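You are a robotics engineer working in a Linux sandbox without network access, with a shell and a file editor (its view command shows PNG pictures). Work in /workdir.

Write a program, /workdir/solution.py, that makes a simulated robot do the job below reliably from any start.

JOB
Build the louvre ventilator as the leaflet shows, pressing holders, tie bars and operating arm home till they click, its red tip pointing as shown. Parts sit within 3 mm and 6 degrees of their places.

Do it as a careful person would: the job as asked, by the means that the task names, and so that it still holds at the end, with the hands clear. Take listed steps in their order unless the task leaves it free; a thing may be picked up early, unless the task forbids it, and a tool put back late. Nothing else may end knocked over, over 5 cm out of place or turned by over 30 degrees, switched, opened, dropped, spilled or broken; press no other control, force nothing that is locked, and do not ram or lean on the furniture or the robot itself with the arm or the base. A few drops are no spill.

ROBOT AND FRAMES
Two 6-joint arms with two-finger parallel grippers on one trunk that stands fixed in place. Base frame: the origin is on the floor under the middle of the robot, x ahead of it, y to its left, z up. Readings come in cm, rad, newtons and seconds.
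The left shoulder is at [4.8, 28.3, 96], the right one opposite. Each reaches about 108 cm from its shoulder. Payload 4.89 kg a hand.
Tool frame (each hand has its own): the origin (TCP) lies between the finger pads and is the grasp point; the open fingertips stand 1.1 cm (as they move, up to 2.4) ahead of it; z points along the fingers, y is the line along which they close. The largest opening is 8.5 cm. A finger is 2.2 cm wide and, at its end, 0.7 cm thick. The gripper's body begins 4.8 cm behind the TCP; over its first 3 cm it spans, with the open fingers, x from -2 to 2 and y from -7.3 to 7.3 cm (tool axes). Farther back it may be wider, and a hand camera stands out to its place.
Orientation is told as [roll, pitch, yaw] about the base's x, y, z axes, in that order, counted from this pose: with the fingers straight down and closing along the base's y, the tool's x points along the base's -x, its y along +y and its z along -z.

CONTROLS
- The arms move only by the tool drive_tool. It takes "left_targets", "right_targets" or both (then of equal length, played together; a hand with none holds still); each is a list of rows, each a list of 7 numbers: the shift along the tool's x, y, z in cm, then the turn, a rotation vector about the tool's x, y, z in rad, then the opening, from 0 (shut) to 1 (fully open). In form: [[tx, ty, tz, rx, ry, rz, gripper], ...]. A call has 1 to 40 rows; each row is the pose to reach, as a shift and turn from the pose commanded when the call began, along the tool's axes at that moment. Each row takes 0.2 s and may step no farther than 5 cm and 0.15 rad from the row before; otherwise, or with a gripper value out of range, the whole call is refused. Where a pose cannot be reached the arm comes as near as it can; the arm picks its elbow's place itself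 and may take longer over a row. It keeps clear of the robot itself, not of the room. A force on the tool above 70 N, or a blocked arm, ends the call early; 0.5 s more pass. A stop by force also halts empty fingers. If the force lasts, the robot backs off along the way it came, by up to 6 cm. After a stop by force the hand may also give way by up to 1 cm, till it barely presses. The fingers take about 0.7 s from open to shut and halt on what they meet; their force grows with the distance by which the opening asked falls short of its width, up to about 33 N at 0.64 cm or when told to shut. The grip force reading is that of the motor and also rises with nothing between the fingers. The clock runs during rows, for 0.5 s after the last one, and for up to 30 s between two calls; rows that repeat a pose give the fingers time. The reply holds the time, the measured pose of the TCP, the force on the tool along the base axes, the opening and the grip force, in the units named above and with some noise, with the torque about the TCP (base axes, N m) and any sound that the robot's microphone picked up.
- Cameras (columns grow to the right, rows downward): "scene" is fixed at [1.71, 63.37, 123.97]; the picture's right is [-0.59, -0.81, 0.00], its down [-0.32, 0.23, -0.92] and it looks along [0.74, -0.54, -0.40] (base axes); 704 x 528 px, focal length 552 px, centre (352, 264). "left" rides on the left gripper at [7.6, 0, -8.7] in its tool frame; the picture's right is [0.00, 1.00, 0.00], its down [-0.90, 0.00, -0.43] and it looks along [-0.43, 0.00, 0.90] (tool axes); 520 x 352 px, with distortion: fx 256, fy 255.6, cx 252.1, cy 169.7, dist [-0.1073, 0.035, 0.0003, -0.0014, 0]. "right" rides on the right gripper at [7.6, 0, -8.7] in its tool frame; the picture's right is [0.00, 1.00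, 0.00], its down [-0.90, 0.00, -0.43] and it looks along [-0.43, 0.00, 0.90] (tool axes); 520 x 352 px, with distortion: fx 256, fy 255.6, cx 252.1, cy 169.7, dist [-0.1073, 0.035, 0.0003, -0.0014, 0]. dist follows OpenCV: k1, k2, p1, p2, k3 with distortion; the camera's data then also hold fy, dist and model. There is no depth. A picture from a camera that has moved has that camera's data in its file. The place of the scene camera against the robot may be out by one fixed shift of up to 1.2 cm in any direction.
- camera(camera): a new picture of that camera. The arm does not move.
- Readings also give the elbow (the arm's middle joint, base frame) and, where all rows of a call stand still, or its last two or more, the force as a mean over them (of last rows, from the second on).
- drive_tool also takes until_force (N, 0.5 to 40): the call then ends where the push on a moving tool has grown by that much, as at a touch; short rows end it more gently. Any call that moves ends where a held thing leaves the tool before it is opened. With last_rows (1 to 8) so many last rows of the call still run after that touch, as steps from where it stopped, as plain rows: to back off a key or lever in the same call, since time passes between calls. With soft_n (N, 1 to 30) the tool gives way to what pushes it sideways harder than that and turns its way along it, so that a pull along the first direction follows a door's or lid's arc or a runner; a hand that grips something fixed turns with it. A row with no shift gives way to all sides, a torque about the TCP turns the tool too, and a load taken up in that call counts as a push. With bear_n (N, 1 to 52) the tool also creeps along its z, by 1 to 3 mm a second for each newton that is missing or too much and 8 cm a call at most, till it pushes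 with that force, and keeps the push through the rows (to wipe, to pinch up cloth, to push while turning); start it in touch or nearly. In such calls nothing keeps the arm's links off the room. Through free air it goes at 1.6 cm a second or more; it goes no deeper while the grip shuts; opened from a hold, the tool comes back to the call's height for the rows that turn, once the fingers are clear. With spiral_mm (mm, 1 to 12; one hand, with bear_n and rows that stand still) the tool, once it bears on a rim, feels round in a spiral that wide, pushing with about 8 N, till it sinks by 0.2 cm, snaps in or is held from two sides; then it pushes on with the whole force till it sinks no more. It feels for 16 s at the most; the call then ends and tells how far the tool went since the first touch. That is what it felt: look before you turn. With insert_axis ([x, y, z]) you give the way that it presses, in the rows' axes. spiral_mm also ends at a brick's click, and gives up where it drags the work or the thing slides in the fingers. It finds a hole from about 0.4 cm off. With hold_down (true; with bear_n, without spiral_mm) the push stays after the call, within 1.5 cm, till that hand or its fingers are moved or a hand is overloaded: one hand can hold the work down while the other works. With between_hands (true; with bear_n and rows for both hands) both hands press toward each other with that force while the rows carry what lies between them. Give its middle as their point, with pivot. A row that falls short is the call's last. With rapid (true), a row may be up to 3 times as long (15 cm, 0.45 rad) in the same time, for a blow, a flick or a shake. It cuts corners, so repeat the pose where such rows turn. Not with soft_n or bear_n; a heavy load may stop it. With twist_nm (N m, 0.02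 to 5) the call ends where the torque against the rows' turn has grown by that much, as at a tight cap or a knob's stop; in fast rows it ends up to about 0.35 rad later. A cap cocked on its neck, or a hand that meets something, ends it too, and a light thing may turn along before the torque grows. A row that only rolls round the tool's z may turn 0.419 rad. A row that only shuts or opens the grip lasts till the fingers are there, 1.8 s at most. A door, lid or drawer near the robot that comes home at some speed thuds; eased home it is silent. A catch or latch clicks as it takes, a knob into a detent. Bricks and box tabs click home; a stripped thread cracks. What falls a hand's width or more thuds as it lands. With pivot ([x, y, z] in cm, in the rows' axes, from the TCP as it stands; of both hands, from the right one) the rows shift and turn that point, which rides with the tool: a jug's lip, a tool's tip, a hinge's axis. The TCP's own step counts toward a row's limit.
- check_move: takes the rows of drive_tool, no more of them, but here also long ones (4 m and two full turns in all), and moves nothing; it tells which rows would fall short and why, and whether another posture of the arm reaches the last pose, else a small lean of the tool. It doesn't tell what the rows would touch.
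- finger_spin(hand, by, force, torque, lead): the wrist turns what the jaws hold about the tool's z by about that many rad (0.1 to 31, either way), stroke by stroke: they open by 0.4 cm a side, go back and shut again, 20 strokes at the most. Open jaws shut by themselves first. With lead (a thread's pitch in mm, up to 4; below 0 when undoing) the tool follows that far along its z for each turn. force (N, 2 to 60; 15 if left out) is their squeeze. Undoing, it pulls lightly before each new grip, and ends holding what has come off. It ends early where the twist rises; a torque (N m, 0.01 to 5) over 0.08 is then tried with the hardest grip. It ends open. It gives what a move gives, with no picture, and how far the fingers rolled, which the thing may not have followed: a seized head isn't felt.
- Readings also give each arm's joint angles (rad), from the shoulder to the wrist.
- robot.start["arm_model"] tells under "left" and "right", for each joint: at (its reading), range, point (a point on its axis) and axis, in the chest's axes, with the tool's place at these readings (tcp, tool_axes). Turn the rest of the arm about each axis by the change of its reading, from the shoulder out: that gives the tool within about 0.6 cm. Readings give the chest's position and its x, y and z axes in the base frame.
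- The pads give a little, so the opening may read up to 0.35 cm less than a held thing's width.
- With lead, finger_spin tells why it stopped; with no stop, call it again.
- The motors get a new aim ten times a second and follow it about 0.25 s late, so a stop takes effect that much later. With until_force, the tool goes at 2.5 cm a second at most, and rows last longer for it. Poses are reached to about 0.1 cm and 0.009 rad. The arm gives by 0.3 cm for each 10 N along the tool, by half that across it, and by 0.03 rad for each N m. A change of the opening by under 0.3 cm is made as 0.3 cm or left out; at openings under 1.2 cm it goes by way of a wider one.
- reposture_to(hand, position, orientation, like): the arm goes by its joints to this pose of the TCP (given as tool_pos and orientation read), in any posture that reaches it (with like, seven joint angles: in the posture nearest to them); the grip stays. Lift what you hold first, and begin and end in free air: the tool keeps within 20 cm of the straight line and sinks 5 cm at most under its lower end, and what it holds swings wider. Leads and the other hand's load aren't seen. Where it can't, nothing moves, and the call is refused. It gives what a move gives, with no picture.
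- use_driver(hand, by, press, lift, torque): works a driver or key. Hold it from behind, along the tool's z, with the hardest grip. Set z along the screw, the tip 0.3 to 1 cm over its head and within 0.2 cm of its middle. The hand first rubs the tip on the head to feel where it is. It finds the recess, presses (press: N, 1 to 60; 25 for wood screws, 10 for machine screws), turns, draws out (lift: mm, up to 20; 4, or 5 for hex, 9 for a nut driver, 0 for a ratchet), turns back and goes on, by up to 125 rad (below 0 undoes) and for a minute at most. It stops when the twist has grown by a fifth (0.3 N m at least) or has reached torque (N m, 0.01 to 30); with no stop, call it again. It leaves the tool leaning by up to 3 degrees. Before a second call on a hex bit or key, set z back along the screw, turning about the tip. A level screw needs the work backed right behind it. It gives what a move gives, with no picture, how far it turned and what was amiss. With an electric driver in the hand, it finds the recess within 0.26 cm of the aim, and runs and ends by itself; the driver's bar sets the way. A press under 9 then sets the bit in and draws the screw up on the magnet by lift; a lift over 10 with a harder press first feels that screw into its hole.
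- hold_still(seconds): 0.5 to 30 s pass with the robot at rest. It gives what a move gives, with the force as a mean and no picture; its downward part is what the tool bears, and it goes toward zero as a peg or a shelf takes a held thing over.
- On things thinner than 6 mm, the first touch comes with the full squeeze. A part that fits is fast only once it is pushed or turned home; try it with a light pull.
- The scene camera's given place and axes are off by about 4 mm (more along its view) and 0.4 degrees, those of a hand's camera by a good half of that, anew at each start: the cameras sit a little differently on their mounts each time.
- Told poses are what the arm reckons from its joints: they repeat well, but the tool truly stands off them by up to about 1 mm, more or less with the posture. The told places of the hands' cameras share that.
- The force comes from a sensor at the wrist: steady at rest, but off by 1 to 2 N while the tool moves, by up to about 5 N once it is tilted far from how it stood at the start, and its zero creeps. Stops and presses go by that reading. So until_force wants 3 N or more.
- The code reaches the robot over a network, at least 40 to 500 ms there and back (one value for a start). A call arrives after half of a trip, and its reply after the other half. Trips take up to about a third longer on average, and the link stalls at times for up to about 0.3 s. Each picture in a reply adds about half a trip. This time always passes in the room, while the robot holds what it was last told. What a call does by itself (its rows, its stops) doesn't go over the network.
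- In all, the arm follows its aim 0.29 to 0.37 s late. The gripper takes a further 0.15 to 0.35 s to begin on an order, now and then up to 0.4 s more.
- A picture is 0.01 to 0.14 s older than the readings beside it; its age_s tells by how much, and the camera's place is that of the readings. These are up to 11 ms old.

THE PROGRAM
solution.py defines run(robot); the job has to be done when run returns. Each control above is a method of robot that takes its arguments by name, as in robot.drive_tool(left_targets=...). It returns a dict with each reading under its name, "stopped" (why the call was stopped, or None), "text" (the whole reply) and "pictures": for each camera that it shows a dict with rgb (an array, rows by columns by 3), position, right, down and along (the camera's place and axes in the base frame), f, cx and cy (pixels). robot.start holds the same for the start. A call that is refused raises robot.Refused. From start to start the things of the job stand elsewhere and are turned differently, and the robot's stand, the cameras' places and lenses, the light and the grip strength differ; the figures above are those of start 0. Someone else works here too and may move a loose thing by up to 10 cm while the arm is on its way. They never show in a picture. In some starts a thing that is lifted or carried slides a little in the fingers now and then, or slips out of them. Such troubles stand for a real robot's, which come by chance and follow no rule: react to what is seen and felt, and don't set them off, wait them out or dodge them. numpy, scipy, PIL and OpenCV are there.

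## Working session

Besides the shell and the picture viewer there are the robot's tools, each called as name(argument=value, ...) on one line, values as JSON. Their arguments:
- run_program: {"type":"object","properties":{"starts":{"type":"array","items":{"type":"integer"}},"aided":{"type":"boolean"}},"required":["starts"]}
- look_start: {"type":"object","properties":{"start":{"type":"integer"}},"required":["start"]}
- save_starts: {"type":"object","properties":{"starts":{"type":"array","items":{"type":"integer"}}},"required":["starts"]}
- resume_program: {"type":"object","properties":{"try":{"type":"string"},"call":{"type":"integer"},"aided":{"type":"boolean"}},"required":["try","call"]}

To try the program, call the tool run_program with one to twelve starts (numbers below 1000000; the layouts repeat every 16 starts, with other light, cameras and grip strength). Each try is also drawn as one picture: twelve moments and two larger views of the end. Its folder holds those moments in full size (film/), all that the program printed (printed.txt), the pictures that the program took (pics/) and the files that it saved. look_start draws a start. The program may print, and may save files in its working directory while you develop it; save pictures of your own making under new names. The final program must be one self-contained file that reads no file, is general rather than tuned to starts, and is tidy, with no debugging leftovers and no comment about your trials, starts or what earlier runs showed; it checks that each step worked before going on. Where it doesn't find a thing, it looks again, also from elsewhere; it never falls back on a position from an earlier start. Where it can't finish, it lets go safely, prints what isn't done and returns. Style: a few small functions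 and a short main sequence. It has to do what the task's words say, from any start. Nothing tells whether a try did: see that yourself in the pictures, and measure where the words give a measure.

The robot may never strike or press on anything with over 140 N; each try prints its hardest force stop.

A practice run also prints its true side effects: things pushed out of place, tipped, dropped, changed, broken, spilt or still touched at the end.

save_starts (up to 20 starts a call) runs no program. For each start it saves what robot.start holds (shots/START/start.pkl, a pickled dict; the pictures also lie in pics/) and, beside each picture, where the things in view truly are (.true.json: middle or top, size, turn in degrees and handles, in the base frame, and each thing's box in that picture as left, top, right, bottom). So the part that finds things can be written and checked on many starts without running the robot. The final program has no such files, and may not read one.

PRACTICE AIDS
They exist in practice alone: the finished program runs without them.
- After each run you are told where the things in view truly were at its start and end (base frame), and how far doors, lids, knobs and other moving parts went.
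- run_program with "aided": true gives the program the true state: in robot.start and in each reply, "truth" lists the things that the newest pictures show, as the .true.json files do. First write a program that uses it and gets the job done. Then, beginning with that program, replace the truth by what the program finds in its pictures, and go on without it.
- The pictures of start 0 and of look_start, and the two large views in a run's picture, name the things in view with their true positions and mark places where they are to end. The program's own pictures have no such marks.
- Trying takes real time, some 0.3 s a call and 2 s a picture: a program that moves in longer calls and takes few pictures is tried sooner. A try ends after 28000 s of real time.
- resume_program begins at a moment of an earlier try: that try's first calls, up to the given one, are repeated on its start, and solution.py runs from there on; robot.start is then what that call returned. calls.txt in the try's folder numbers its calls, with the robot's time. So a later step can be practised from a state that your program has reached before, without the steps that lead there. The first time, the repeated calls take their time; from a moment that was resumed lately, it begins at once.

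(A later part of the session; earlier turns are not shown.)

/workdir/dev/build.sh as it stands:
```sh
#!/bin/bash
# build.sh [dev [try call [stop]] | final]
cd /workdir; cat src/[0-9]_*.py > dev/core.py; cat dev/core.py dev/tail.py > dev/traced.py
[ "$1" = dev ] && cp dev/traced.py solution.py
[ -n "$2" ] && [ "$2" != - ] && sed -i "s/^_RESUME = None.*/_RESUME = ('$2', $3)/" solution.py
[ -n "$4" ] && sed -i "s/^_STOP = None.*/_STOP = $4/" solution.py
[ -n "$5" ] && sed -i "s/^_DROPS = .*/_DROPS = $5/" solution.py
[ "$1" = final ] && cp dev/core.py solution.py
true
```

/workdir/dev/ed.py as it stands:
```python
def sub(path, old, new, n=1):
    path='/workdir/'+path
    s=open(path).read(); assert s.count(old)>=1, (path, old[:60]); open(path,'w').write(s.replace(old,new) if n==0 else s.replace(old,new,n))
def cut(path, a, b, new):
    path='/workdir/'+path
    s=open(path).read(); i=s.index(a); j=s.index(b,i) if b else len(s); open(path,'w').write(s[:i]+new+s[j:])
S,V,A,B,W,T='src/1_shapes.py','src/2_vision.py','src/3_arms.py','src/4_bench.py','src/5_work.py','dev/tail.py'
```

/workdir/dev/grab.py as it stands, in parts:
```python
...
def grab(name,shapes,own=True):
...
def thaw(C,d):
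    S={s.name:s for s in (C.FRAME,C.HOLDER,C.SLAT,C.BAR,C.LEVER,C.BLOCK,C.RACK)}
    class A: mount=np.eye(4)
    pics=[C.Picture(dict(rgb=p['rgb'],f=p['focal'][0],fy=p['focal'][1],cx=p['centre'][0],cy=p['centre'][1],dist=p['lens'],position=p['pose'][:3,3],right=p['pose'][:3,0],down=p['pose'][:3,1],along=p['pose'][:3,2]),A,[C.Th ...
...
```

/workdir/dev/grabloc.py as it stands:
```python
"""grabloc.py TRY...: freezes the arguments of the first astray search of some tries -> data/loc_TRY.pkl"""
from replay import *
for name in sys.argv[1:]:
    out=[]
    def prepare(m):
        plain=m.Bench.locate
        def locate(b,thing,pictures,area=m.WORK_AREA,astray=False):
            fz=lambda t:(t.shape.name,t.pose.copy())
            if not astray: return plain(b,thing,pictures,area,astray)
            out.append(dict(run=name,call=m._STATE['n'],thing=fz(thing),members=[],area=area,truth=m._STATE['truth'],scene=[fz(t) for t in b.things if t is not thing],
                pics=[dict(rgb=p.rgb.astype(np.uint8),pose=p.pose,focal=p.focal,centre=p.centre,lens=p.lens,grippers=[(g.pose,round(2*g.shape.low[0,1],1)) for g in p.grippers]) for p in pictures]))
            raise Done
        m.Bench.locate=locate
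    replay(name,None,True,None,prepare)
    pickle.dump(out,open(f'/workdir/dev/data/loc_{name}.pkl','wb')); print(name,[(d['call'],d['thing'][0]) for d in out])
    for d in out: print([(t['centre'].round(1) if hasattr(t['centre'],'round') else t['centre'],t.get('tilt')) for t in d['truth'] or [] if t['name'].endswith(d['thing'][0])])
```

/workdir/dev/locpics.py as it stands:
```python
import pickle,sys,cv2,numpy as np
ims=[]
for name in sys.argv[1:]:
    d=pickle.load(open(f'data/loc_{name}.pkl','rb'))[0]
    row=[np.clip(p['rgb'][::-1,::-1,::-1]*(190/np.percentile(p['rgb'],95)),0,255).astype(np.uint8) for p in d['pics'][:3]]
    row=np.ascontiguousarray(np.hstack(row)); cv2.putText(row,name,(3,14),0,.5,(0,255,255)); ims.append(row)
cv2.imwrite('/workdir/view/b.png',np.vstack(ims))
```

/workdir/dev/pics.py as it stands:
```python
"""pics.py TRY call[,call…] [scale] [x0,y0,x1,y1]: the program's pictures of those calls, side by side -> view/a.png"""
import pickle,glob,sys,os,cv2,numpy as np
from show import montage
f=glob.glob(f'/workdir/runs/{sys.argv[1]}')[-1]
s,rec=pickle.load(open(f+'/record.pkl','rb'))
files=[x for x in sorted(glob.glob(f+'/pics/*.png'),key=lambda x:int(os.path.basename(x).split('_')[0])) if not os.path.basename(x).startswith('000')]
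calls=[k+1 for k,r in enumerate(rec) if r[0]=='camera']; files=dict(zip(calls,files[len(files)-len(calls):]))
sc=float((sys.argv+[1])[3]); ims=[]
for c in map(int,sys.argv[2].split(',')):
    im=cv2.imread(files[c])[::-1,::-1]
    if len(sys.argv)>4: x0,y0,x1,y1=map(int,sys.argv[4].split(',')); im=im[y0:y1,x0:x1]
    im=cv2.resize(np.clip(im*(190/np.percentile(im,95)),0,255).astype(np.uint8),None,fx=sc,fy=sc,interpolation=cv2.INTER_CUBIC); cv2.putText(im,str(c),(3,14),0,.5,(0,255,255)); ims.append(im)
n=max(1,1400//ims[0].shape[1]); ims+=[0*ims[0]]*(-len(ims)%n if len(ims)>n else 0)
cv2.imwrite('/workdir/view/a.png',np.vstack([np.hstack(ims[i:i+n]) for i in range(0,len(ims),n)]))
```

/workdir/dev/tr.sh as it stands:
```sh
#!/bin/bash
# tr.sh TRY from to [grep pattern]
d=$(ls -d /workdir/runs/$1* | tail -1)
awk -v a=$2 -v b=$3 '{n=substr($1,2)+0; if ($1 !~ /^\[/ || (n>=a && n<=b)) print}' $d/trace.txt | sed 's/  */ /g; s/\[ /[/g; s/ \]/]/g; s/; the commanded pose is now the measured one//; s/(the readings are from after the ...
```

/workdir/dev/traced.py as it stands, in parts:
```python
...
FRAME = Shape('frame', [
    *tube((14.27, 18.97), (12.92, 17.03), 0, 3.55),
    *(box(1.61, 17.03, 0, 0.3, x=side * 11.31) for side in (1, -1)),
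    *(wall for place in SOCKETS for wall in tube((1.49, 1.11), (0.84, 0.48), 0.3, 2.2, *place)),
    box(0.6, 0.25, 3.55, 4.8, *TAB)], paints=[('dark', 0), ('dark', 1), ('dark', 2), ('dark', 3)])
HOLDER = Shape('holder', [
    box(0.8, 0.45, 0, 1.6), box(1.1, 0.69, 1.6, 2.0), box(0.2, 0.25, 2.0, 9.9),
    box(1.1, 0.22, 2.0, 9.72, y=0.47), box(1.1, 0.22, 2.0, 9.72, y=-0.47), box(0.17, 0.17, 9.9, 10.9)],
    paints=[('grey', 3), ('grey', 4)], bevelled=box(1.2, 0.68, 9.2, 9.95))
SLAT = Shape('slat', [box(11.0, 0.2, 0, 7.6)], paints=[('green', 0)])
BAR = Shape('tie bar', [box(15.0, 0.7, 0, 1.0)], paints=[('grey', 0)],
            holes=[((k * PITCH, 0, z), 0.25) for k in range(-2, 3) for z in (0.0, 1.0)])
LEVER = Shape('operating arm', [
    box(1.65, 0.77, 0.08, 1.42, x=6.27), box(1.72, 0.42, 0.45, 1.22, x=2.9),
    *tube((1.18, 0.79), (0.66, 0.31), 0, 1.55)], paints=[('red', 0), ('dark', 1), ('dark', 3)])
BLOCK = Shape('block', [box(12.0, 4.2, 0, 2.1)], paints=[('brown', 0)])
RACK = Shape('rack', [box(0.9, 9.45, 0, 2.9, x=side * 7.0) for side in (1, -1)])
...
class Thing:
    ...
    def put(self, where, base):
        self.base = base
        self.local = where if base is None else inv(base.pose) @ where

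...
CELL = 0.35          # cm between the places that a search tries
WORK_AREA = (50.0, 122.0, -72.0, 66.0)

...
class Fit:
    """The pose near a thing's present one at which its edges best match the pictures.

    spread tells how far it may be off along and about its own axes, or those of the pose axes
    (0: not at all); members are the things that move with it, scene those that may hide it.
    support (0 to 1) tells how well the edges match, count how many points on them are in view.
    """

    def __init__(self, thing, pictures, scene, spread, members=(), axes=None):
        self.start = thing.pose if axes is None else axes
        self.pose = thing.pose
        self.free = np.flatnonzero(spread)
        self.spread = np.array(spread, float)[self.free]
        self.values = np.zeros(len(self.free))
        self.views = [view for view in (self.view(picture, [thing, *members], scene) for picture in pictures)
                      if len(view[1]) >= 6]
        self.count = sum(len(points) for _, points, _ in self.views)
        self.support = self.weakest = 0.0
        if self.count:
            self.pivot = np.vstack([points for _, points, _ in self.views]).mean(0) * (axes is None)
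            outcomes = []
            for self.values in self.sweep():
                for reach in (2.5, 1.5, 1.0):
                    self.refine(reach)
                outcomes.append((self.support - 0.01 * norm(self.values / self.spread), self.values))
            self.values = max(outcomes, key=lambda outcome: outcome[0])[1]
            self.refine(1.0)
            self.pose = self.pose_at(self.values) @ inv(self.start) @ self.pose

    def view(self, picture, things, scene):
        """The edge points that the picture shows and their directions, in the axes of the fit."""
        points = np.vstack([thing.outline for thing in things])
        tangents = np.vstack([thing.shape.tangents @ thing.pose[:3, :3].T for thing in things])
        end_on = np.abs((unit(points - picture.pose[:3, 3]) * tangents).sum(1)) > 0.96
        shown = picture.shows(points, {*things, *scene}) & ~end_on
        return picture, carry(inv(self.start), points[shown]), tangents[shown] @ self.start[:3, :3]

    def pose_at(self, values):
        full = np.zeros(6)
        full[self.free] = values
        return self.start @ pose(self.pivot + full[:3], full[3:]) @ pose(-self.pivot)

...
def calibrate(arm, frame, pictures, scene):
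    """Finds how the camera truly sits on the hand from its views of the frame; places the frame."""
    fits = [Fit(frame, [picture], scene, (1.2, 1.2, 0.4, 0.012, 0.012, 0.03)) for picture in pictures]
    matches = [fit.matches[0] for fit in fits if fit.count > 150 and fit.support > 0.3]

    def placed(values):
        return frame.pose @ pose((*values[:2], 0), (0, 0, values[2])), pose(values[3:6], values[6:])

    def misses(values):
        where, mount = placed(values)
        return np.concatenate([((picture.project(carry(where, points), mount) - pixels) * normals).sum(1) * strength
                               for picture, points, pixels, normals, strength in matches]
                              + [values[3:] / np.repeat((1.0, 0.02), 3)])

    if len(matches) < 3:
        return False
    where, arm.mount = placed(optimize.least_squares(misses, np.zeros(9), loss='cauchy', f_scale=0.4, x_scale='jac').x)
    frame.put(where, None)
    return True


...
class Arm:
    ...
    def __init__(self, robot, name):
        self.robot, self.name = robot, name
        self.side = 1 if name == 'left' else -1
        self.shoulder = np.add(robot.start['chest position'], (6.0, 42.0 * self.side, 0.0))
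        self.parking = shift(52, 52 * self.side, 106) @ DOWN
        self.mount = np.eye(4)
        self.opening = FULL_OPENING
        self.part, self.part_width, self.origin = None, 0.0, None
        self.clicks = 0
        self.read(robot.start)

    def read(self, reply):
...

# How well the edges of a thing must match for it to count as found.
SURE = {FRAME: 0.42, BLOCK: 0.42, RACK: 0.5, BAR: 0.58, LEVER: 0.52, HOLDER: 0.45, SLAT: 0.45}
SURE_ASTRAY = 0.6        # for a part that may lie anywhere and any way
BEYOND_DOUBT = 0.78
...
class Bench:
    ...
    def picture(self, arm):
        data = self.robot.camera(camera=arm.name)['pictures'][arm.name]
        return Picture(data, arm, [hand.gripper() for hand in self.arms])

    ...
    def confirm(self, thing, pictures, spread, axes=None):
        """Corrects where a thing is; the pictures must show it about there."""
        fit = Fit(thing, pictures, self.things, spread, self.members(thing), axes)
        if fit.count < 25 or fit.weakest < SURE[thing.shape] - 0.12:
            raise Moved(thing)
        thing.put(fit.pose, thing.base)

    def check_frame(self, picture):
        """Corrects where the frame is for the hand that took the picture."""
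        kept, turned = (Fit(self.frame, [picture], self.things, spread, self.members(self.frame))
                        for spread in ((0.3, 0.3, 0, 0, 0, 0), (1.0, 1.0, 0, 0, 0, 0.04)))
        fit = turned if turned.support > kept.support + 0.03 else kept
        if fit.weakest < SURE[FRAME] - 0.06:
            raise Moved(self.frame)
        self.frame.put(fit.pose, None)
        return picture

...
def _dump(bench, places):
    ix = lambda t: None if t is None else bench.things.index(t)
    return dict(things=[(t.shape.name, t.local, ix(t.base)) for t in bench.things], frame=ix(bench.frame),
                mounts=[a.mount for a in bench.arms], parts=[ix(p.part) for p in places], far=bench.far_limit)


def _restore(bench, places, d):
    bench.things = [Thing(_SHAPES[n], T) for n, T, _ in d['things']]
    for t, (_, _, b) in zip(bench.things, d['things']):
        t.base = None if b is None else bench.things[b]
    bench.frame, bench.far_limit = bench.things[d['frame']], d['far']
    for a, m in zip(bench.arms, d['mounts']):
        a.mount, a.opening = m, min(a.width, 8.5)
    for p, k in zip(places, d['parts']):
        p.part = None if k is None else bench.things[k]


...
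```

```bash
cd /workdir/dev && python pics.py 038_start55 143,152,154,156 1.3; cat > margins.py <<'E'
import glob,re,collections,numpy as np,sys
D=collections.defaultdict(list)
for f in sorted(glob.glob('/workdir/runs/0[23][0-9]_*/trace.txt')):
    run=f.split('/')[-2]
    if run[:3] not in sys.argv[1].split(','): continue
    L=open(f).read().splitlines()
    for i,l in enumerate(L):
        m=re.match(r'\[(\d+)\]\s+fit (.+?) p(\d+)/(\d+) n(\d+) s([\d.]+) w([\d.]+)',l)
        if not m: continue
        j=i+1
        while j<len(L) and re.match(r'\[\d+\]\s+fit',L[j]): j+=1
        nxt=L[j].split()[1] if j<len(L) and len(L[j].split())>1 else ''
        if nxt in('locate','seen_seated','calibrate','!!'): continue
        D[m[2],int(m[4]),nxt].append((float(m[6]),float(m[7]),int(m[5]),run[:3]+run[9:],int(m[1])))
for k,v in sorted(D.items()):
    s=sorted(v); w=sorted(v,key=lambda x:x[1])
    print(k,len(v),'s',[x[0] for x in s[:4]],np.median([x[0] for x in v]),s[0][3:],'w',[x[1] for x in w[:5]],np.median([x[1] for x in v]),w[0][3:],'n',min(x[2] for x in v))
E
python margins.py 026,027,035,038
```

```text
('block', 1, 'drive') 324 s [0.5, 0.51, 0.52, 0.52] 0.69 ('03543', 42) w [0.41, 0.42, 0.42, 0.42, 0.45] 0.65 ('03544', 304) n 143
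('block', 1, 'measure_hold') 1 s [0.7] 0.7 ('03542', 92) w [0.68] 0.68 ('03542', 92) n 439
('frame', 1, 'choose') 300 s [0.5, 0.5, 0.5, 0.51] 0.675 ('03543', 585) w [0.47, 0.47, 0.47, 0.48, 0.48] 0.64 ('03543', 585) n 879
('frame', 1, 'drive') 1240 s [0.44, 0.45, 0.45, 0.46] 0.67 ('03543', 192) w [0.41, 0.42, 0.43, 0.43, 0.44] 0.65 ('03543', 631) n 138
('frame', 1, 'is_seated') 1641 s [0.43, 0.44, 0.47, 0.47] 0.66 ('03543', 713) w [0.43, 0.43, 0.44, 0.44, 0.44] 0.64 ('03543', 713) n 413
('frame', 1, 'measure_hold') 1761 s [0.42, 0.43, 0.45, 0.45] 0.65 ('03543', 249) w [0.4, 0.43, 0.43, 0.43, 0.43] 0.63 ('03543', 249) n 320
('frame', 1, 'straighten') 1115 s [0.49, 0.5, 0.51, 0.51] 0.68 ('03543', 546) w [0.44, 0.45, 0.45, 0.46, 0.46] 0.64 ('02619', 514) n 867
('holder', 1, 'drive') 324 s [0.6, 0.61, 0.62, 0.63] 0.75 ('03853', 185) w [0.36, 0.36, 0.37, 0.38, 0.39] 0.58 ('03853', 185) n 107
('holder', 1, 'measure_hold') 2 s [0.68, 0.69] 0.685 ('03542', 92) w [0.49, 0.5] 0.495 ('03542', 92) n 121
('holder', 2, 'is_seated') 323 s [0.6, 0.63, 0.65, 0.66] 0.76 ('02631', 352) w [0.46, 0.47, 0.49, 0.52, 0.53] 0.72 ('03853', 70) n 132
('holder', 2, 'measure_hold') 652 s [0.61, 0.62, 0.62, 0.63] 0.74 ('03540', 56) w [0.34, 0.35, 0.37, 0.37, 0.38] 0.58 ('03543', 250) n 144
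('holder', 3, 'choose') 234 s [0.45, 0.45, 0.46, 0.46] 0.69 ('02631', 666) w [0.39, 0.4, 0.42, 0.42, 0.42] 0.64 ('02631', 698) n 109
('holder', 3, 'straighten') 602 s [0.39, 0.43, 0.44, 0.45] 0.705 ('02631', 595) w [0.38, 0.39, 0.4, 0.41, 0.41] 0.66 ('02631', 732) n 106
('operating arm', 1, 'drive') 37 s [0.49, 0.51, 0.59, 0.6] 0.7 ('03540', 716) w [0.43, 0.46, 0.49, 0.5, 0.53] 0.63 ('03540', 716) n 120
('operating arm', 2, 'is_seated') 31 s [0.49, 0.5, 0.55, 0.55] 0.71 ('02619', 717) w [0.44, 0.47, 0.52, 0.53, 0.54] 0.67 ('03545', 753) n 127
('operating arm', 2, 'measure_hold') 48 s [0.57, 0.57, 0.59, 0.59] 0.67 ('03543', 696) w [0.48, 0.49, 0.5, 0.51, 0.52] 0.625 ('03543', 696) n 198
('rack', 1, 'drive') 154 s [0.53, 0.6, 0.6, 0.6] 0.72 ('02631', 555) w [0.49, 0.52, 0.53, 0.55, 0.56] 0.68 ('02631', 555) n 116
('rack', 1, 'measure_hold') 1 s [0.76] 0.76 ('03848', 362) w [0.7] 0.7 ('03848', 362) n 270
('slat', 1, 'drive') 158 s [0.69, 0.71, 0.71, 0.71] 0.81 ('03857', 444) w [0.45, 0.45, 0.56, 0.57, 0.58] 0.78 ('02620', 485) n 32
('slat', 1, 'measure_hold') 2 s [0.58, 0.69] 0.635 ('03848', 362) w [0.58, 0.66] 0.62 ('03848', 362) n 18
('slat', 2, 'is_seated') 146 s [0.62, 0.63, 0.63, 0.63] 0.76 ('02618', 514) w [0.5, 0.52, 0.52, 0.54, 0.55] 0.715 ('03540', 483) n 74
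('slat', 2, 'measure_hold') 328 s [0.42, 0.55, 0.55, 0.56] 0.74 ('03543', 337) w [0.24, 0.39, 0.45, 0.46, 0.46] 0.67 ('03543', 337) n 82
('tie bar', 1, 'drive') 79 s [0.57, 0.63, 0.66, 0.71] 0.84 ('03543', 551) w [0.58, 0.59, 0.61, 0.67, 0.68] 0.81 ('03543', 551) n 62
('tie bar', 1, 'measure_hold') 2 s [0.88, 0.88] 0.88 ('02620', 968) w [0.86, 0.86] 0.86 ('02620', 968) n 73
('tie bar', 2, 'is_seated') 47 s [0.61, 0.65, 0.65, 0.65] 0.74 ('03539', 655) w [0.52, 0.54, 0.55, 0.58, 0.61] 0.69 ('03539', 655) n 193
('tie bar', 2, 'measure_hold') 146 s [0.52, 0.52, 0.67, 0.67] 0.85 ('02625', 623) w [0.42, 0.42, 0.54, 0.54, 0.57] 0.805 ('02625', 623) n 177
```

View /workdir/view/a.png

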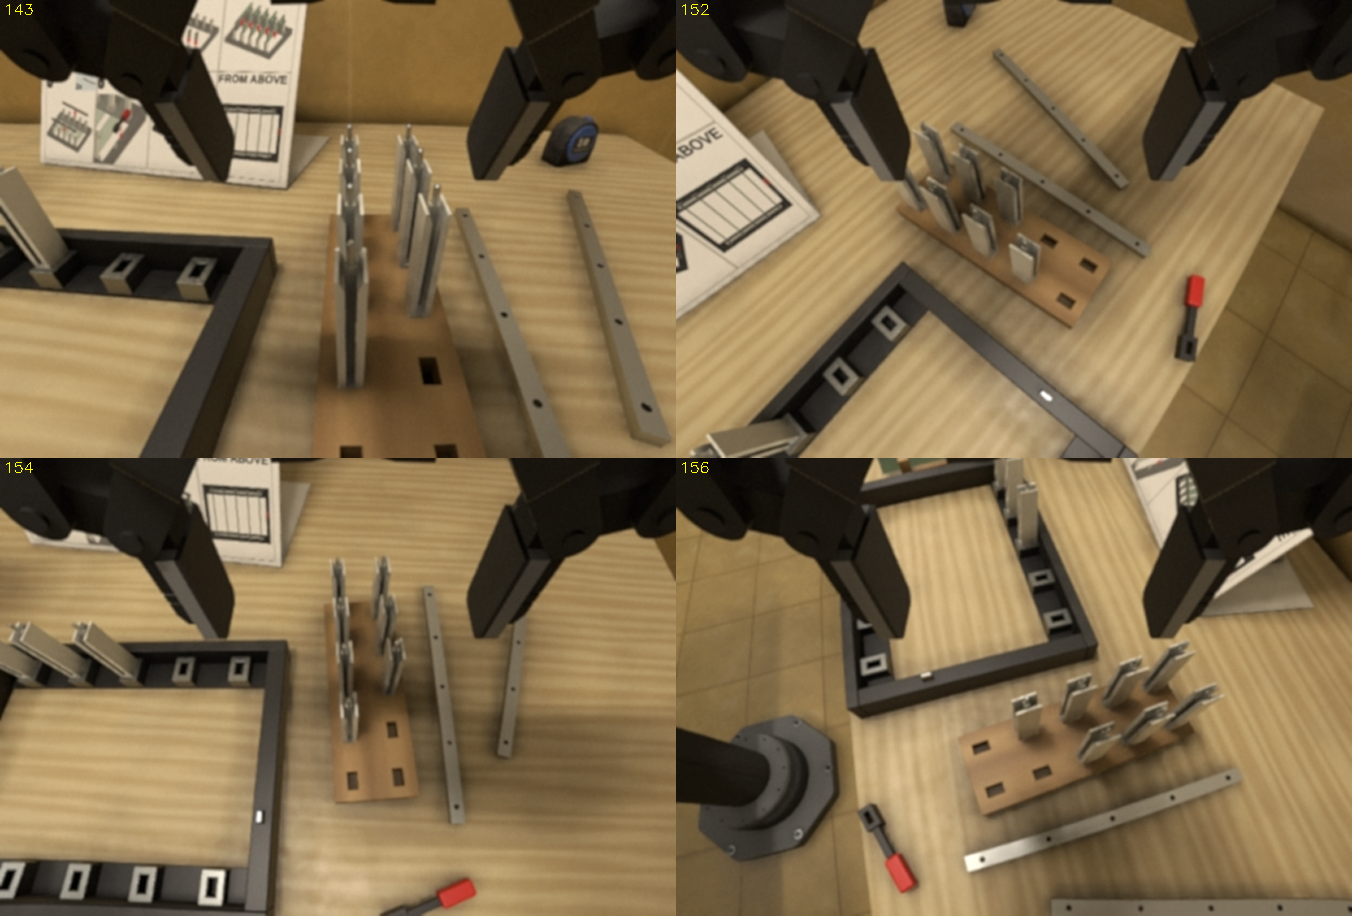

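```bash
cd /workdir/dev && cat > margins2.py <<'E'
import glob,re,collections,numpy as np,sys
rows=[]
for f in sorted(glob.glob('/workdir/runs/0[23][0-9]_*/trace.txt')):
    run=f.split('/')[-2]
    if run[:3] not in sys.argv[1].split(','): continue
    L=open(f).read().splitlines(); cal=[]; buf=[]; loc=[]; D=collections.defaultdict(list); arm='r'
    for l in L:
        m=re.match(r'\[(\d+)\]\s+fit (.+?) p(\d+)/(\d+) n(\d+) s([\d.]+) w([\d.]+)',l)
        if m: buf.append((m[2],int(m[4]),float(m[6]),float(m[7]))); continue
        w=l.split()[1] if len(l.split())>1 else ''
        if w=='calibrate': cal.append(np.median([b[2] for b in buf]))
        elif w=='locate':
            if len(loc)<6: loc.append(max([b[2] for b in buf]+[0]))
        elif w!='seen_seated':
            for b in buf:
                if b[1]==1 and w=='drive': D[b[0],arm].append(b[2:])
        if w=='drive': arm=l.split()[2]
        buf=[]
    g=lambda k,i:'%.2f'%min(x[i] for x in D[k]) if D[k] else '  - '
    rows.append((cal[1],f"{run[:3]}{run[9:]:3} cal {cal[0]:.2f} {cal[1]:.2f} loc "+' '.join('%.2f'%x for x in loc)+f" | frame w l {g(('frame','l'),1)} r {g(('frame','r'),1)} holder s {g(('holder','r'),0)} w {g(('holder','r'),1)} block w {g(('block','r'),1)} lever w {g(('operating arm','r'),1)} bar w {g(('tie bar','r'),1)}"))
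for _,r in sorted(rows): print(r)
E
python margins2.py 026,027,035,038
```

```text
03543  cal 0.70 0.58 loc 0.00 0.00 0.64 0.53 0.67 0.61 | frame w l 0.53 r 0.41 holder s 0.62 w 0.38 block w 0.42 lever w 0.46 bar w 0.58
03853  cal 0.74 0.62 loc 0.00 0.00 0.64 0.58 0.69 0.68 | frame w l 0.58 r 0.50 holder s 0.60 w 0.36 block w 0.45 lever w   -  bar w   - 
02618  cal 0.75 0.63 loc 0.54 0.54 0.74 0.67 0.74 0.73 | frame w l 0.59 r 0.50 holder s 0.66 w 0.37 block w 0.42 lever w 0.61 bar w 0.74
02619  cal 0.77 0.63 loc 0.56 0.52 0.73 0.61 0.73 0.69 | frame w l 0.69 r 0.48 holder s 0.61 w 0.40 block w 0.46 lever w 0.55 bar w 0.71
03540  cal 0.74 0.64 loc 0.55 0.56 0.71 0.66 0.78 0.70 | frame w l 0.65 r 0.48 holder s 0.67 w 0.43 block w 0.50 lever w 0.43 bar w 0.72
03855  cal 0.75 0.64 loc 0.00 0.52 0.66 0.66 0.69 0.68 | frame w l   -  r 0.50 holder s 0.64 w 0.36 block w 0.50 lever w   -  bar w   - 
02623  cal 0.70 0.65 loc 0.42 0.55 0.71 0.70 0.76 0.74 | frame w l 0.58 r 0.44 holder s 0.69 w 0.43 block w 0.42 lever w 0.53 bar w 0.76
03545  cal 0.74 0.65 loc 0.00 0.55 0.71 0.59 0.75 0.73 | frame w l 0.58 r 0.48 holder s 0.70 w 0.43 block w 0.45 lever w 0.50 bar w 0.69
03546  cal 0.75 0.65 loc 0.59 0.58 0.75 0.73 0.74 0.74 | frame w l 0.59 r 0.47 holder s 0.67 w 0.42 block w 0.45 lever w 0.49 bar w 0.72
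03849  cal 0.74 0.66 loc 0.00 0.51 0.73 0.59 0.74 0.65 | frame w l 0.61 r 0.55 holder s 0.67 w 0.44 block w 0.46 lever w   -  bar w   - 
02625  cal 0.67 0.68 loc 0.47 0.59 0.64 0.64 0.79 0.78 | frame w l 0.53 r 0.59 holder s 0.71 w 0.54 block w 0.56 lever w 0.75 bar w 0.78
03856  cal 0.76 0.68 loc 0.00 0.63 0.76 0.73 0.83 0.78 | frame w l 0.73 r 0.63 holder s 0.71 w 0.51 block w 0.47 lever w   -  bar w   - 
02624  cal 0.72 0.71 loc 0.55 0.62 0.69 0.75 0.83 0.78 | frame w l 0.58 r 0.58 holder s 0.72 w 0.42 block w 0.48 lever w 0.66 bar w 0.89
03848  cal 0.65 0.72 loc 0.53 0.62 0.70 0.73 0.80 0.79 | frame w l 0.45 r 0.68 holder s 0.72 w 0.60 block w 0.52 lever w   -  bar w   - 
02631  cal 0.61 0.73 loc 0.50 0.62 0.57 0.67 0.78 0.77 | frame w l 0.43 r 0.56 holder s 0.70 w 0.55 block w 0.63 lever w 0.63 bar w 0.93
03532  cal 0.69 0.73 loc 0.53 0.59 0.71 0.64 0.75 0.73 | frame w l 0.54 r 0.57 holder s 0.75 w 0.57 block w 0.58 lever w 0.64 bar w 0.68
03535  cal 0.76 0.73 loc 0.59 0.63 0.75 0.71 0.82 0.80 | frame w l 0.66 r 0.42 holder s 0.69 w 0.39 block w 0.48 lever w 0.54 bar w 0.70
03541  cal 0.74 0.73 loc 0.53 0.65 0.77 0.69 0.83 0.80 | frame w l 0.59 r 0.62 holder s 0.73 w 0.50 block w 0.49 lever w 0.65 bar w 0.67
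03544  cal 0.75 0.73 loc 0.58 0.68 0.78 0.71 0.83 0.81 | frame w l 0.58 r 0.64 holder s 0.71 w 0.48 block w 0.41 lever w 0.56 bar w 0.79
03547  cal 0.70 0.73 loc 0.53 0.67 0.70 0.72 0.85 0.82 | frame w l 0.52 r 0.65 holder s 0.73 w 0.51 block w 0.58 lever w 0.62 bar w 0.84
03850  cal 0.74 0.73 loc 0.60 0.65 0.74 0.70 0.82 0.79 | frame w l 0.62 r 0.64 holder s 0.72 w 0.49 block w 0.62 lever w   -  bar w   - 
03857  cal 0.67 0.73 loc 0.63 0.62 0.67 0.68 0.78 0.77 | frame w l 0.53 r 0.65 holder s 0.70 w 0.45 block w 0.58 lever w   -  bar w   - 
02620  cal 0.66 0.74 loc 0.64 0.64 0.70 0.71 0.82 0.81 | frame w l 0.48 r 0.64 holder s 0.75 w 0.56 block w 0.52 lever w   -  bar w 0.85
02630  cal 0.73 0.74 loc 0.53 0.69 0.77 0.74 0.83 0.83 | frame w l 0.65 r 0.62 holder s 0.73 w 0.53 block w 0.48 lever w 0.76 bar w 0.92
02733  cal 0.78 0.74 loc 0.58 0.66 0.79 0.66 0.80 0.79 | frame w l 0.72 r 0.60 holder s 0.72 w 0.50 block w 0.52 lever w 0.55 bar w 0.79
03539  cal 0.68 0.74 loc 0.00 0.63 0.65 0.69 0.84 0.81 | frame w l 0.49 r 0.54 holder s 0.74 w 0.54 block w 0.46 lever w 0.60 bar w 0.74
02622  cal 0.70 0.75 loc 0.53 0.71 0.73 0.78 0.87 0.80 | frame w l 0.55 r 0.68 holder s 0.75 w 0.55 block w 0.59 lever w 0.68 bar w 0.84
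03542  cal 0.75 0.75 loc 0.71 0.70 0.79 0.78 0.85 0.85 | frame w l 0.65 r 0.60 holder s 0.71 w 0.47 block w 0.62 lever w 0.54 bar w 0.74
03852  cal 0.76 0.75 loc 0.56 0.68 0.79 0.77 0.86 0.84 | frame w l 0.59 r 0.64 holder s 0.74 w 0.47 block w 0.55 lever w   -  bar w   - 
02621  cal 0.72 0.76 loc 0.48 0.70 0.66 0.78 0.84 0.84 | frame w l 0.59 r 0.61 holder s 0.72 w 0.58 block w 0.66 lever w 0.68 bar w 0.90
03538  cal 0.78 0.77 loc 0.62 0.73 0.81 0.77 0.88 0.85 | frame w l 0.65 r 0.64 holder s 0.75 w 0.64 block w 0.64 lever w 0.65 bar w 0.81
03851  cal 0.64 0.78 loc 0.59 0.72 0.67 0.79 0.89 0.86 | frame w l 0.53 r 0.68 holder s 0.74 w 0.53 block w 0.68 lever w   -  bar w   - 
03854  cal 0.74 0.78 loc 0.63 0.72 0.74 0.79 0.85 0.81 | frame w l 0.63 r 0.72 holder s 0.72 w 0.56 block w 0.68 lever w   -  bar w   - 
```

```bash
cd /workdir && for s in 48 50 53 57 49 54 51 52 56; do echo "== $s"; grep -n -E "DROP|seen_seated|locate slat|slipped|pass_over|set_down|lay_aside [ 0-9]" runs/038_start$s/trace.txt | sed 's/  */ /g' | cut -c1-150 | head -9; done; n=$(grep -m1 slipped runs/038_start50/trace.txt | sed 's/\[\([0-9]*\)\].*/\1/'); dev/tr.sh 038_start50 $((n-6)) $((n+1)) '.' 200
```

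```text
== 48
543:[346] DROP [ 75.83 26.12 86.93 -0.06 0.06 177.82]
556:[353] seen_seated False [ 75.83 26.12 86.93 -0.06 0.06 177.82] 0.3s
559:[353] locate slat True [ 75.95 26.17 74.41 0.11 0.01 177.66] 5.2s
580:[368] set_down 0.2s
581:[368] lay_aside 0.4s
== 50
757:[486] DROP [ 90.29 38.05 87. 0.28 0.27 160.03]
770:[493] seen_seated False [ 90.29 38.05 87. 0.28 0.27 160.03] 0.2s
774:[493] locate slat True [ 85.28 31.53 77.05 -85.11 27.59 162.15] 4.4s
794:[507] !! drive Moved the slat has slipped out of the fingers
795:[507] !! take Moved the slat has slipped out of the fingers
796:[507] !! fill Moved the slat has slipped out of the fingers
804:[513] seen_seated True [ 91.38 41.58 74.76 -0.08 0.11 159.96] 0.1s
900:[585] pass_over 0.1s
== 53
722:[468] DROP [87.58 29.66 86.98 0.18 0.01 21.63]
735:[475] seen_seated False [87.58 29.66 86.98 0.18 0.01 21.63] 0.2s
751:[475] locate slat True [84.52 37.12 77.09 83.6 33.27 21.69] 4.5s
847:[546] pass_over 0.1s
== 57
624:[385] DROP [70.78 35.88 87.04 0.11 0.01 5.5 ]
637:[392] seen_seated False [70.78 35.88 87.04 0.11 0.01 5.5 ] 0.2s
663:[392] locate slat True [70.76 35.79 77. -1.06 -0.03 5.61] 32.9s
== 49
552:[353] DROP [75.55 48.33 87. -0.03 -0.18 10.31]
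565:[360] seen_seated False [75.55 48.33 87. -0.03 -0.18 10.31] 0.2s
577:[360] locate slat True [75.89 48.13 76.81 36.09 6.87 10.21] 31.4s
== 54
699:[458] DROP [85.01 42.89 87.03 -0.22 -0.13 4.99]
712:[465] seen_seated False [85.01 42.89 87.03 -0.22 -0.13 4.99] 0.2s
763:[465] locate slat True [85.24 42.67 76.75 36.4 3.24 4.82] 30.6s
== 51
621:[393] DROP [ 80.19 8.1 87.06 0.01 0.17 175.82]
633:[400] seen_seated False [ 80.19 8.1 87.06 0.01 0.17 175.82] 0.3s
641:[400] locate slat True [83.52 20.8 74.14 63.63 -1.49 -1.35] 34.5s
== 52
748:[471] DROP [ 80.38 1.59 86.99 -0.29 -0.02 172.16]
760:[478] seen_seated False [ 80.38 1.59 86.99 -0.29 -0.02 172.16] 0.2s
813:[478] locate slat True [77.59 11.97 77.33 28.16 0.04 0.04] 30.3s
== 56
605:[388] DROP [79.43 29.24 86.99 0.09 0.13 11.69]
617:[395] seen_seated False [79.43 29.24 86.99 0.09 0.13 11.69] 0.3s
622:[395] locate slat True [ 76.95 17.23 76.65 -7.62 -0.03 179.98] 1.0s
[501] drive l [91.59 41.57 89.62 -3.4 -9.74 -19.88] miss [0.04 0.02 0.04] F [1.7 0.6 1.] [-0.07 0.27 -0.02] w 8.52 
[502] fit rack p1/1 n145 s0.67 w0.65 [88.84 34.02 74. 0. 0. 160.26] d [0.02 -0.01 0. 0. 0. 0.15] 
[502] fit slat p1/1 n53 s0.78 w0.70 [91.6 41.53 74.8 0. 0. 160.23] d [0.06 -0.02 0. 0. 0. -0.03] ERR [0.1 0.03 0.] 0
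[503] drive l [91.6 41.57 89.64 -3.65 -9.28 -19.82] miss [-0. 0.04 0.02] F [1. 0.5 0.4] [-0.07 0.16 -0.02] w 1.53 
[504] drive l [91.54 41.45 81.84 -2.91 -9.55 -19.88] miss [-0.06 -0.08 -0.06] F [1.6 0.2 0.5] [-0.03 0.24 -0.02] w 1.53 
[505] drive l [91.67 41.53 81.44 -3.65 -9.28 -19.82] miss [0.07 0. 0.04] F [0.8 0.6 0.4] [-0.08 0.12 -0.02] w 1.53 
[506] drive l [91.67 41.52 81.45 -3.65 -9.28 -19.82] miss [0. -0.01 0.01] F [0.6 0.3 1.] [-0.08 0.14 -0.04] w 0.39 
[507] !! drive Moved the slat has slipped out of the fingers
[507] !! take Moved the slat has slipped out of the fingers
[507] !! fill Moved the slat has slipped out of the fingers
[508] drive l [89.83 39.32 101.16 -1.86 1.62 51.62] miss [-0.03 0. 0.04] F [1.4 0.1 0.2] [0.01 0.22 -0.04] w 8.49 
```

```bash
cd /workdir/dev && python grabloc.py 038_start49 038_start51 038_start52 038_start56 2>&1 | grep -v -E "^Trouble|^calls|^\[\('slat'" | cut -c1-250; python locpics.py 038_start49 038_start51 038_start52 038_start56
```

```text
038_start49 [(360, 'slat')]
[([76.3, 46.1, 79.8], 36), ([76.4, 44.0, 78.6], 4), ([77.0, 40.2, 78.6], 0), ([77.8, 36.3, 78.6], 0), ([78.5, 32.4, 78.6], 0)]
038_start51 [(400, 'slat')]
[([91.4, 39.6, 78.6], 0), ([90.4, 35.7, 78.6], 0), ([89.4, 31.8, 78.6], 0), ([83.5, 17.5, 76.0], 119), ([77.6, 8.3, 80.4], 1)]
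038_start52 [(478, 'slat')]
[([89.3, 35.1, 78.6], 0), ([80.8, -1.5, 78.8], 46), ([76.9, -5.1, 80.4], 1), ([77.0, 1.8, 80.4], 1), ([77.0, 8.3, 80.4], 0)]
038_start56 [(395, 'slat')]
[([77.0, 18.3, 80.4], 0), ([78.9, 25.0, 76.9], 44), ([82.9, 39.5, 78.6], 0), ([84.3, 35.8, 78.6], 0), ([85.7, 32.2, 78.6], 4)]
```

View /workdir/view/b.png

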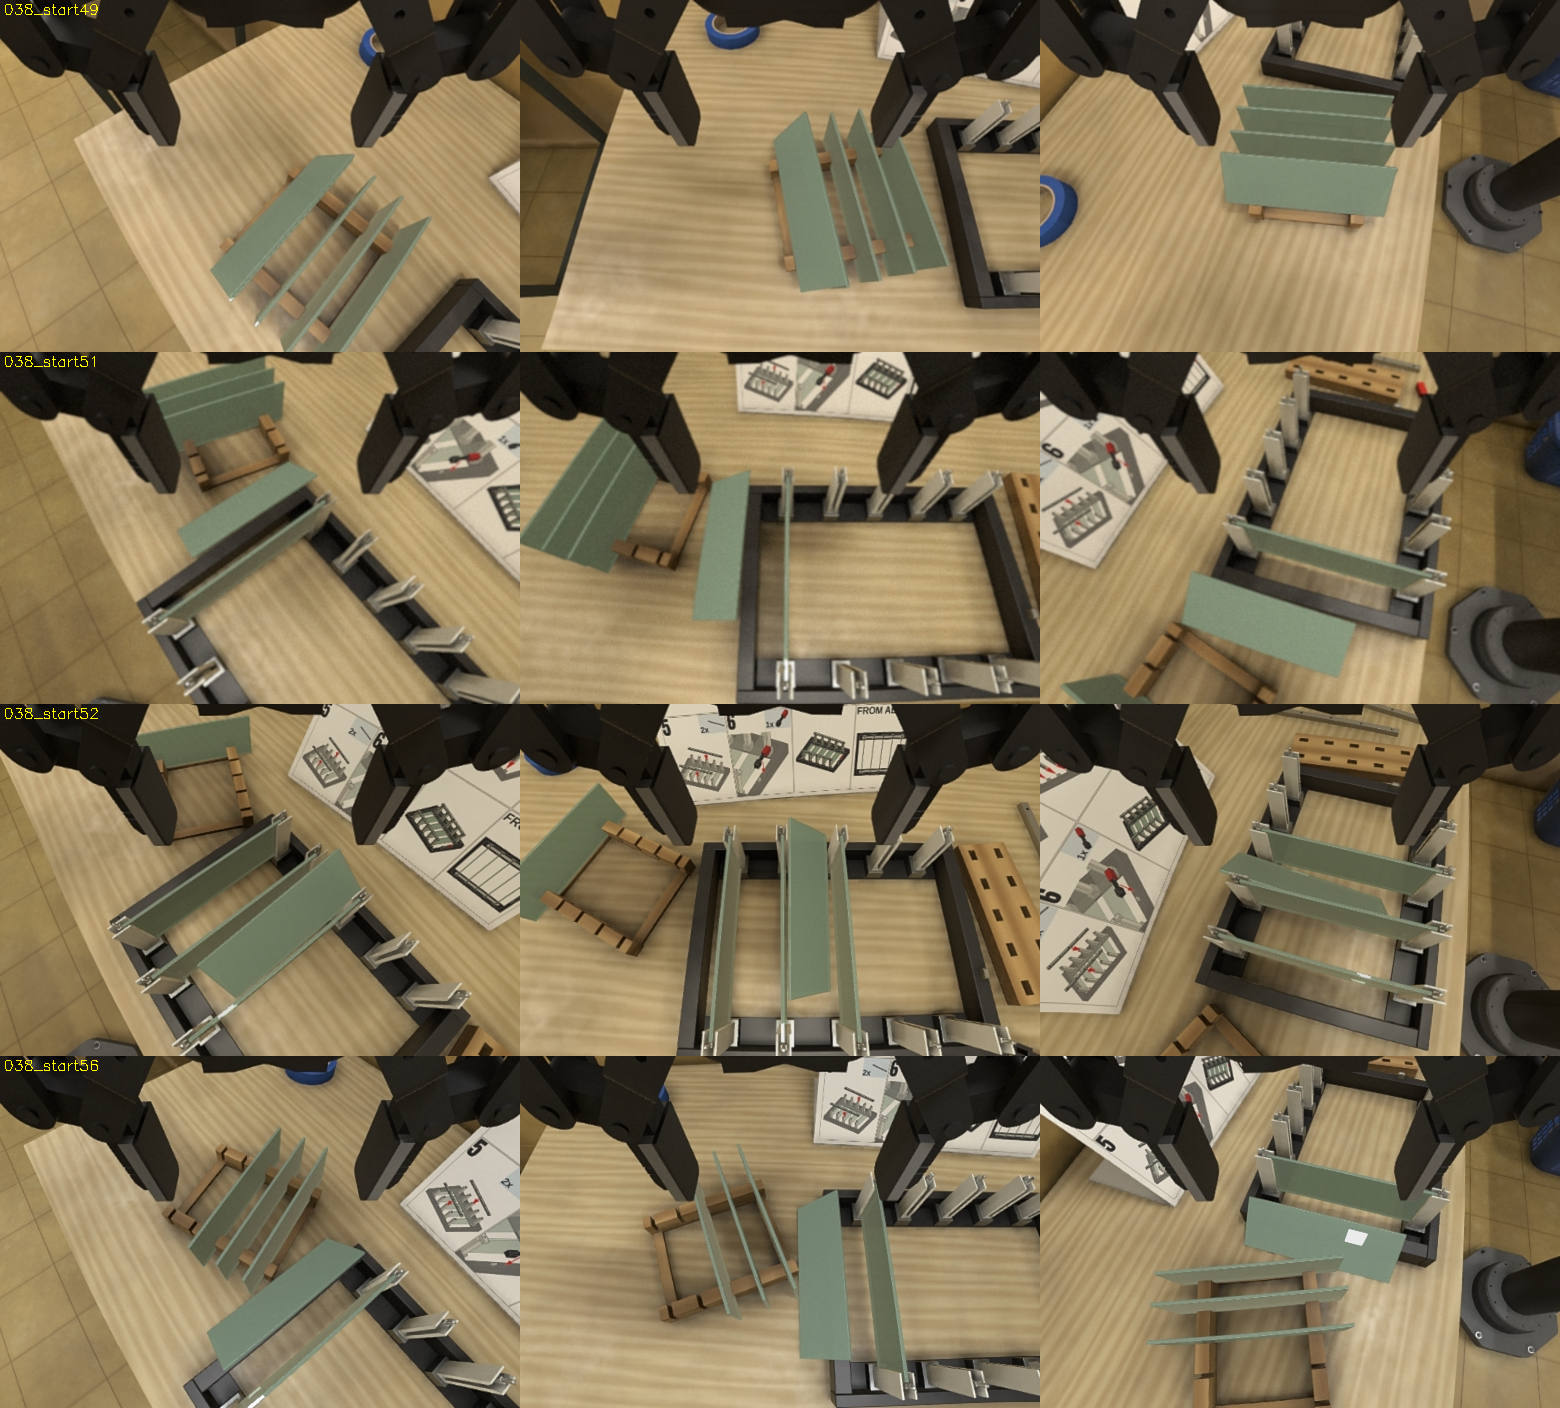

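```bash
cd /workdir/dev && python - <<'E'
from ed import *
sub(V,'''    support (0 to 1) tells how well the edges match, count how many points on them are in view.
''','''    count tells how many points on its edges are in view, support (0 to about 1) how well they match
    for cameras of that clarity, and weakest the same for the edges that tell about the least sure value.
''')
sub(V,'''            self.pose = self.pose_at(self.values) @ inv(self.start) @ self.pose
''','''            self.pose = self.pose_at(self.values) @ inv(self.start) @ self.pose
            clarity = sum(len(points) * picture.arm.clarity for picture, points, _ in self.views) / self.count
            self.support, self.weakest = self.support / clarity, self.weakest / clarity
''')
sub(V,'''    """Finds how the camera truly sits on the hand from its views of the frame; places the frame."""''',
'''    """Finds from views of the frame how the camera truly sits on the hand and how clear it is; places the frame."""''')
sub(V,'''    matches = [fit.matches[0] for fit in fits if fit.count > 150 and fit.support > 0.3]
''','''    fits = [fit for fit in fits if fit.count > 150 and fit.support > 0.42]
    matches = [fit.matches[0] for fit in fits]
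''')
sub(V,'''    frame.put(where, None)
    return True
''','''    arm.clarity = np.clip(arm.clarity * np.median([fit.support for fit in fits]) / SHARP, 0.7, 1.0)
    frame.put(where, None)
    return True
''')
sub(V,'''WORK_AREA = (''','''SHARP = 0.73         # the frame's support in the pictures of a clear camera
WORK_AREA = (''')
sub(A,'''        self.mount = np.eye(4)
''','''        self.mount, self.clarity = np.eye(4), 0.75
''')
sub(B,'''# How well the edges of a thing must match for it to count as found.
''','''# How well the edges of a thing must match for it to count as found, and as still where it was.
''')
sub(B,'''SURE_ASTRAY = 0.6 ''','''STILL = {FRAME: 0.36, BLOCK: 0.3, RACK: 0.38, BAR: 0.46, LEVER: 0.4, HOLDER: 0.24, SLAT: 0.33}
SURE_ASTRAY = 0.6 ''')
sub(B,"fit.weakest < SURE[thing.shape] - 0.12","fit.weakest < STILL[thing.shape]")
sub(B,"fit.weakest < SURE[FRAME] - 0.06","fit.weakest < STILL[FRAME]")
sub(T,"mounts=[a.mount for a in bench.arms],","mounts=[a.mount for a in bench.arms], clar=[a.clarity for a in bench.arms],")
sub(T,"        a.mount, a.opening = m, min(a.width, 8.5)\n","        a.mount, a.opening, a.clarity = m, min(a.width, 8.5), d.get('clar', [1, 1])[a is bench.arms[1]]\n")
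sub('dev/grab.py',"class A: mount=np.eye(4)","class A: mount=np.eye(4); clarity=d.get('clarity',1.0)")
E
./build.sh; python t11.py 038_start49 038_start51 038_start52 038_start56; cat t9.py
```

```text
038_start49 360 slat 41
  truth [array([76.3, 46.1, 79.8])]
   s0.72 w0.65 n232 rests 1 perch 3 k0 [76.31 45.89 79.86] [ 0.98  0.18 -0.01] [ 0.11 -0.59  0.8 ]
   s0.60 w0.22 n124 rests 1 perch 3 k2 [78.29 34.11 79.55] [-0.98 -0.18  0.  ] [-0.1   0.58  0.81]
   s0.60 w0.27 n147 rests 0 perch 4 k3 [76.18 34.86 79.72] [0.98 0.18 0.  ] [ 0.13 -0.74  0.66]
   s0.56 w0.20 n135 rests 0 perch 4 k4 [73.65 34.41 79.72] [0.98 0.18 0.  ] [ 0.13 -0.74  0.66]
   s0.52 w0.25 n112 rests 0 perch 5 k6 [73.39 34.02 79.12] [0.98 0.18 0.  ] [ 0.15 -0.82  0.55]
038_start51 400 slat 45
  truth [array([83.5, 17.5, 76. ])]
   s0.65 w0.58 n173 rests 1 perch 15 k0 [83.44 17.39 75.83] [ 1.   -0.02 -0.  ] [-0.02 -0.9   0.44]
   s0.62 w0.52 n166 rests 1 perch 1 k0 [77.47  7.76 80.46] [-1.    0.01 -0.  ] [0.   0.11 0.99]
   s0.56 w0.23 n132 rests 1 perch 2 k0 [77.97 10.21 80.83] [ 1.   -0.01  0.  ] [-0.01 -0.43  0.9 ]
   s0.55 w0.47 n78 rests 1 perch 3 k2 [89.27 33.23 79.88] [ 0.98 -0.22 -0.02] [-0.11 -0.53  0.84]
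   s0.50 w0.23 n106 rests 1 perch 23 k2 [79.7  10.9  79.67] [ 1.   -0.03 -0.01] [-0.02 -0.83  0.56]
038_start52 478 slat 43
  truth [array([80.8, -1.5, 78.8])]
   s0.73 w0.30 n101 rests 1 perch 2 k0 [77.59 10.18 80.68] [ 1.  0. -0.] [ 0.   -0.47  0.88]
   s0.70 w0.67 n173 rests 0 perch 1 k0 [77.07  1.48 80.37] [-1.   -0.01  0.  ] [-0.    0.12  0.99]
   s0.68 w0.52 n204 rests 1 perch 1 k1 [76.95  7.92 80.4 ] [-1.  0. -0.] [-0.    0.11  0.99]
   s0.67 w0.50 n99 rests 1 perch 2 k5 [76.76 -6.1  80.46] [-1. -0. -0.] [-0.    0.26  0.97]
   s0.65 w0.22 n127 rests 1 perch 22 k4 [75.66 11.44 80.18] [ 1.  0. -0.] [ 0.   -0.64  0.77]
038_start56 395 slat 43
  truth [array([78.9, 25. , 76.9])]
   s0.89 w0.73 n111 rests 1 perch 1 k1 [76.94 17.74 80.41] [-1.  0. -0.] [-0.    0.13  0.99]
   s0.76 w0.67 n227 rests 1 perch 12 k0 [78.86 24.95 76.83] [ 1.   -0.01 -0.01] [-0.   -0.68  0.73]
   s0.61 w0.42 n46 rests 1 perch 9 k1 [76.47 17.65 77.8 ] [1. 0. 0.] [-0.    0.07  1.  ]
   s0.61 w0.49 n46 rests 1 perch 17 k9 [75.59 18.4  74.15] [ 1.    0.01 -0.  ] [ 0.01 -1.   -0.  ]
   s0.60 w0.43 n57 rests 1 perch 2 k1 [77.52 16.79 80.62] [-1. -0.  0.] [0.   0.38 0.93]
from tools import *
from state import Mock,p6
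import sys
for n in map(int,sys.argv[1:]):
    P,arms,truth=load(n)
    S=[p for k,p in P.items() if k[1] in 'ABCD']
    b=Bench(Mock(),leaflet())
    t0=time.process_time()
    print(n,'frame',b.locate(b.frame,S),p6(b.frame.pose),round(time.process_time()-t0,1))
    for h in 'lr':
        V=[p for k,p in P.items() if k[0]==h and k[1] in 'kCD']; calibrate(V[0].arm,b.frame,V,[])
    for shape, stand in ((HOLDER, Thing(BLOCK, np.eye(4))), (SLAT, Thing(RACK, np.eye(4)))):
        b.things += [Thing(shape, seat, stand) for seat in SEATS[shape, stand.shape]]
        t0=time.process_time()
        print('  ',stand.shape.name,b.locate(stand,S),p6(stand.pose),round(time.process_time()-t0,1))
    for shape in (LEVER,BAR,BAR):
        t=Thing(shape,np.eye(4)); t0=time.process_time()
        r=b.locate(t,S); f=Fit(t,S,b.things,level_spread(t,0.3,0.02))
        print('  ',shape.name,r,p6(t.pose),round(f.support,2),f.count,round(time.process_time()-t0,1))
    print('   truth',[(x['name'],np.round(x['centre'],1).tolist()) for x in truth if 'bar' in x['name']])
```

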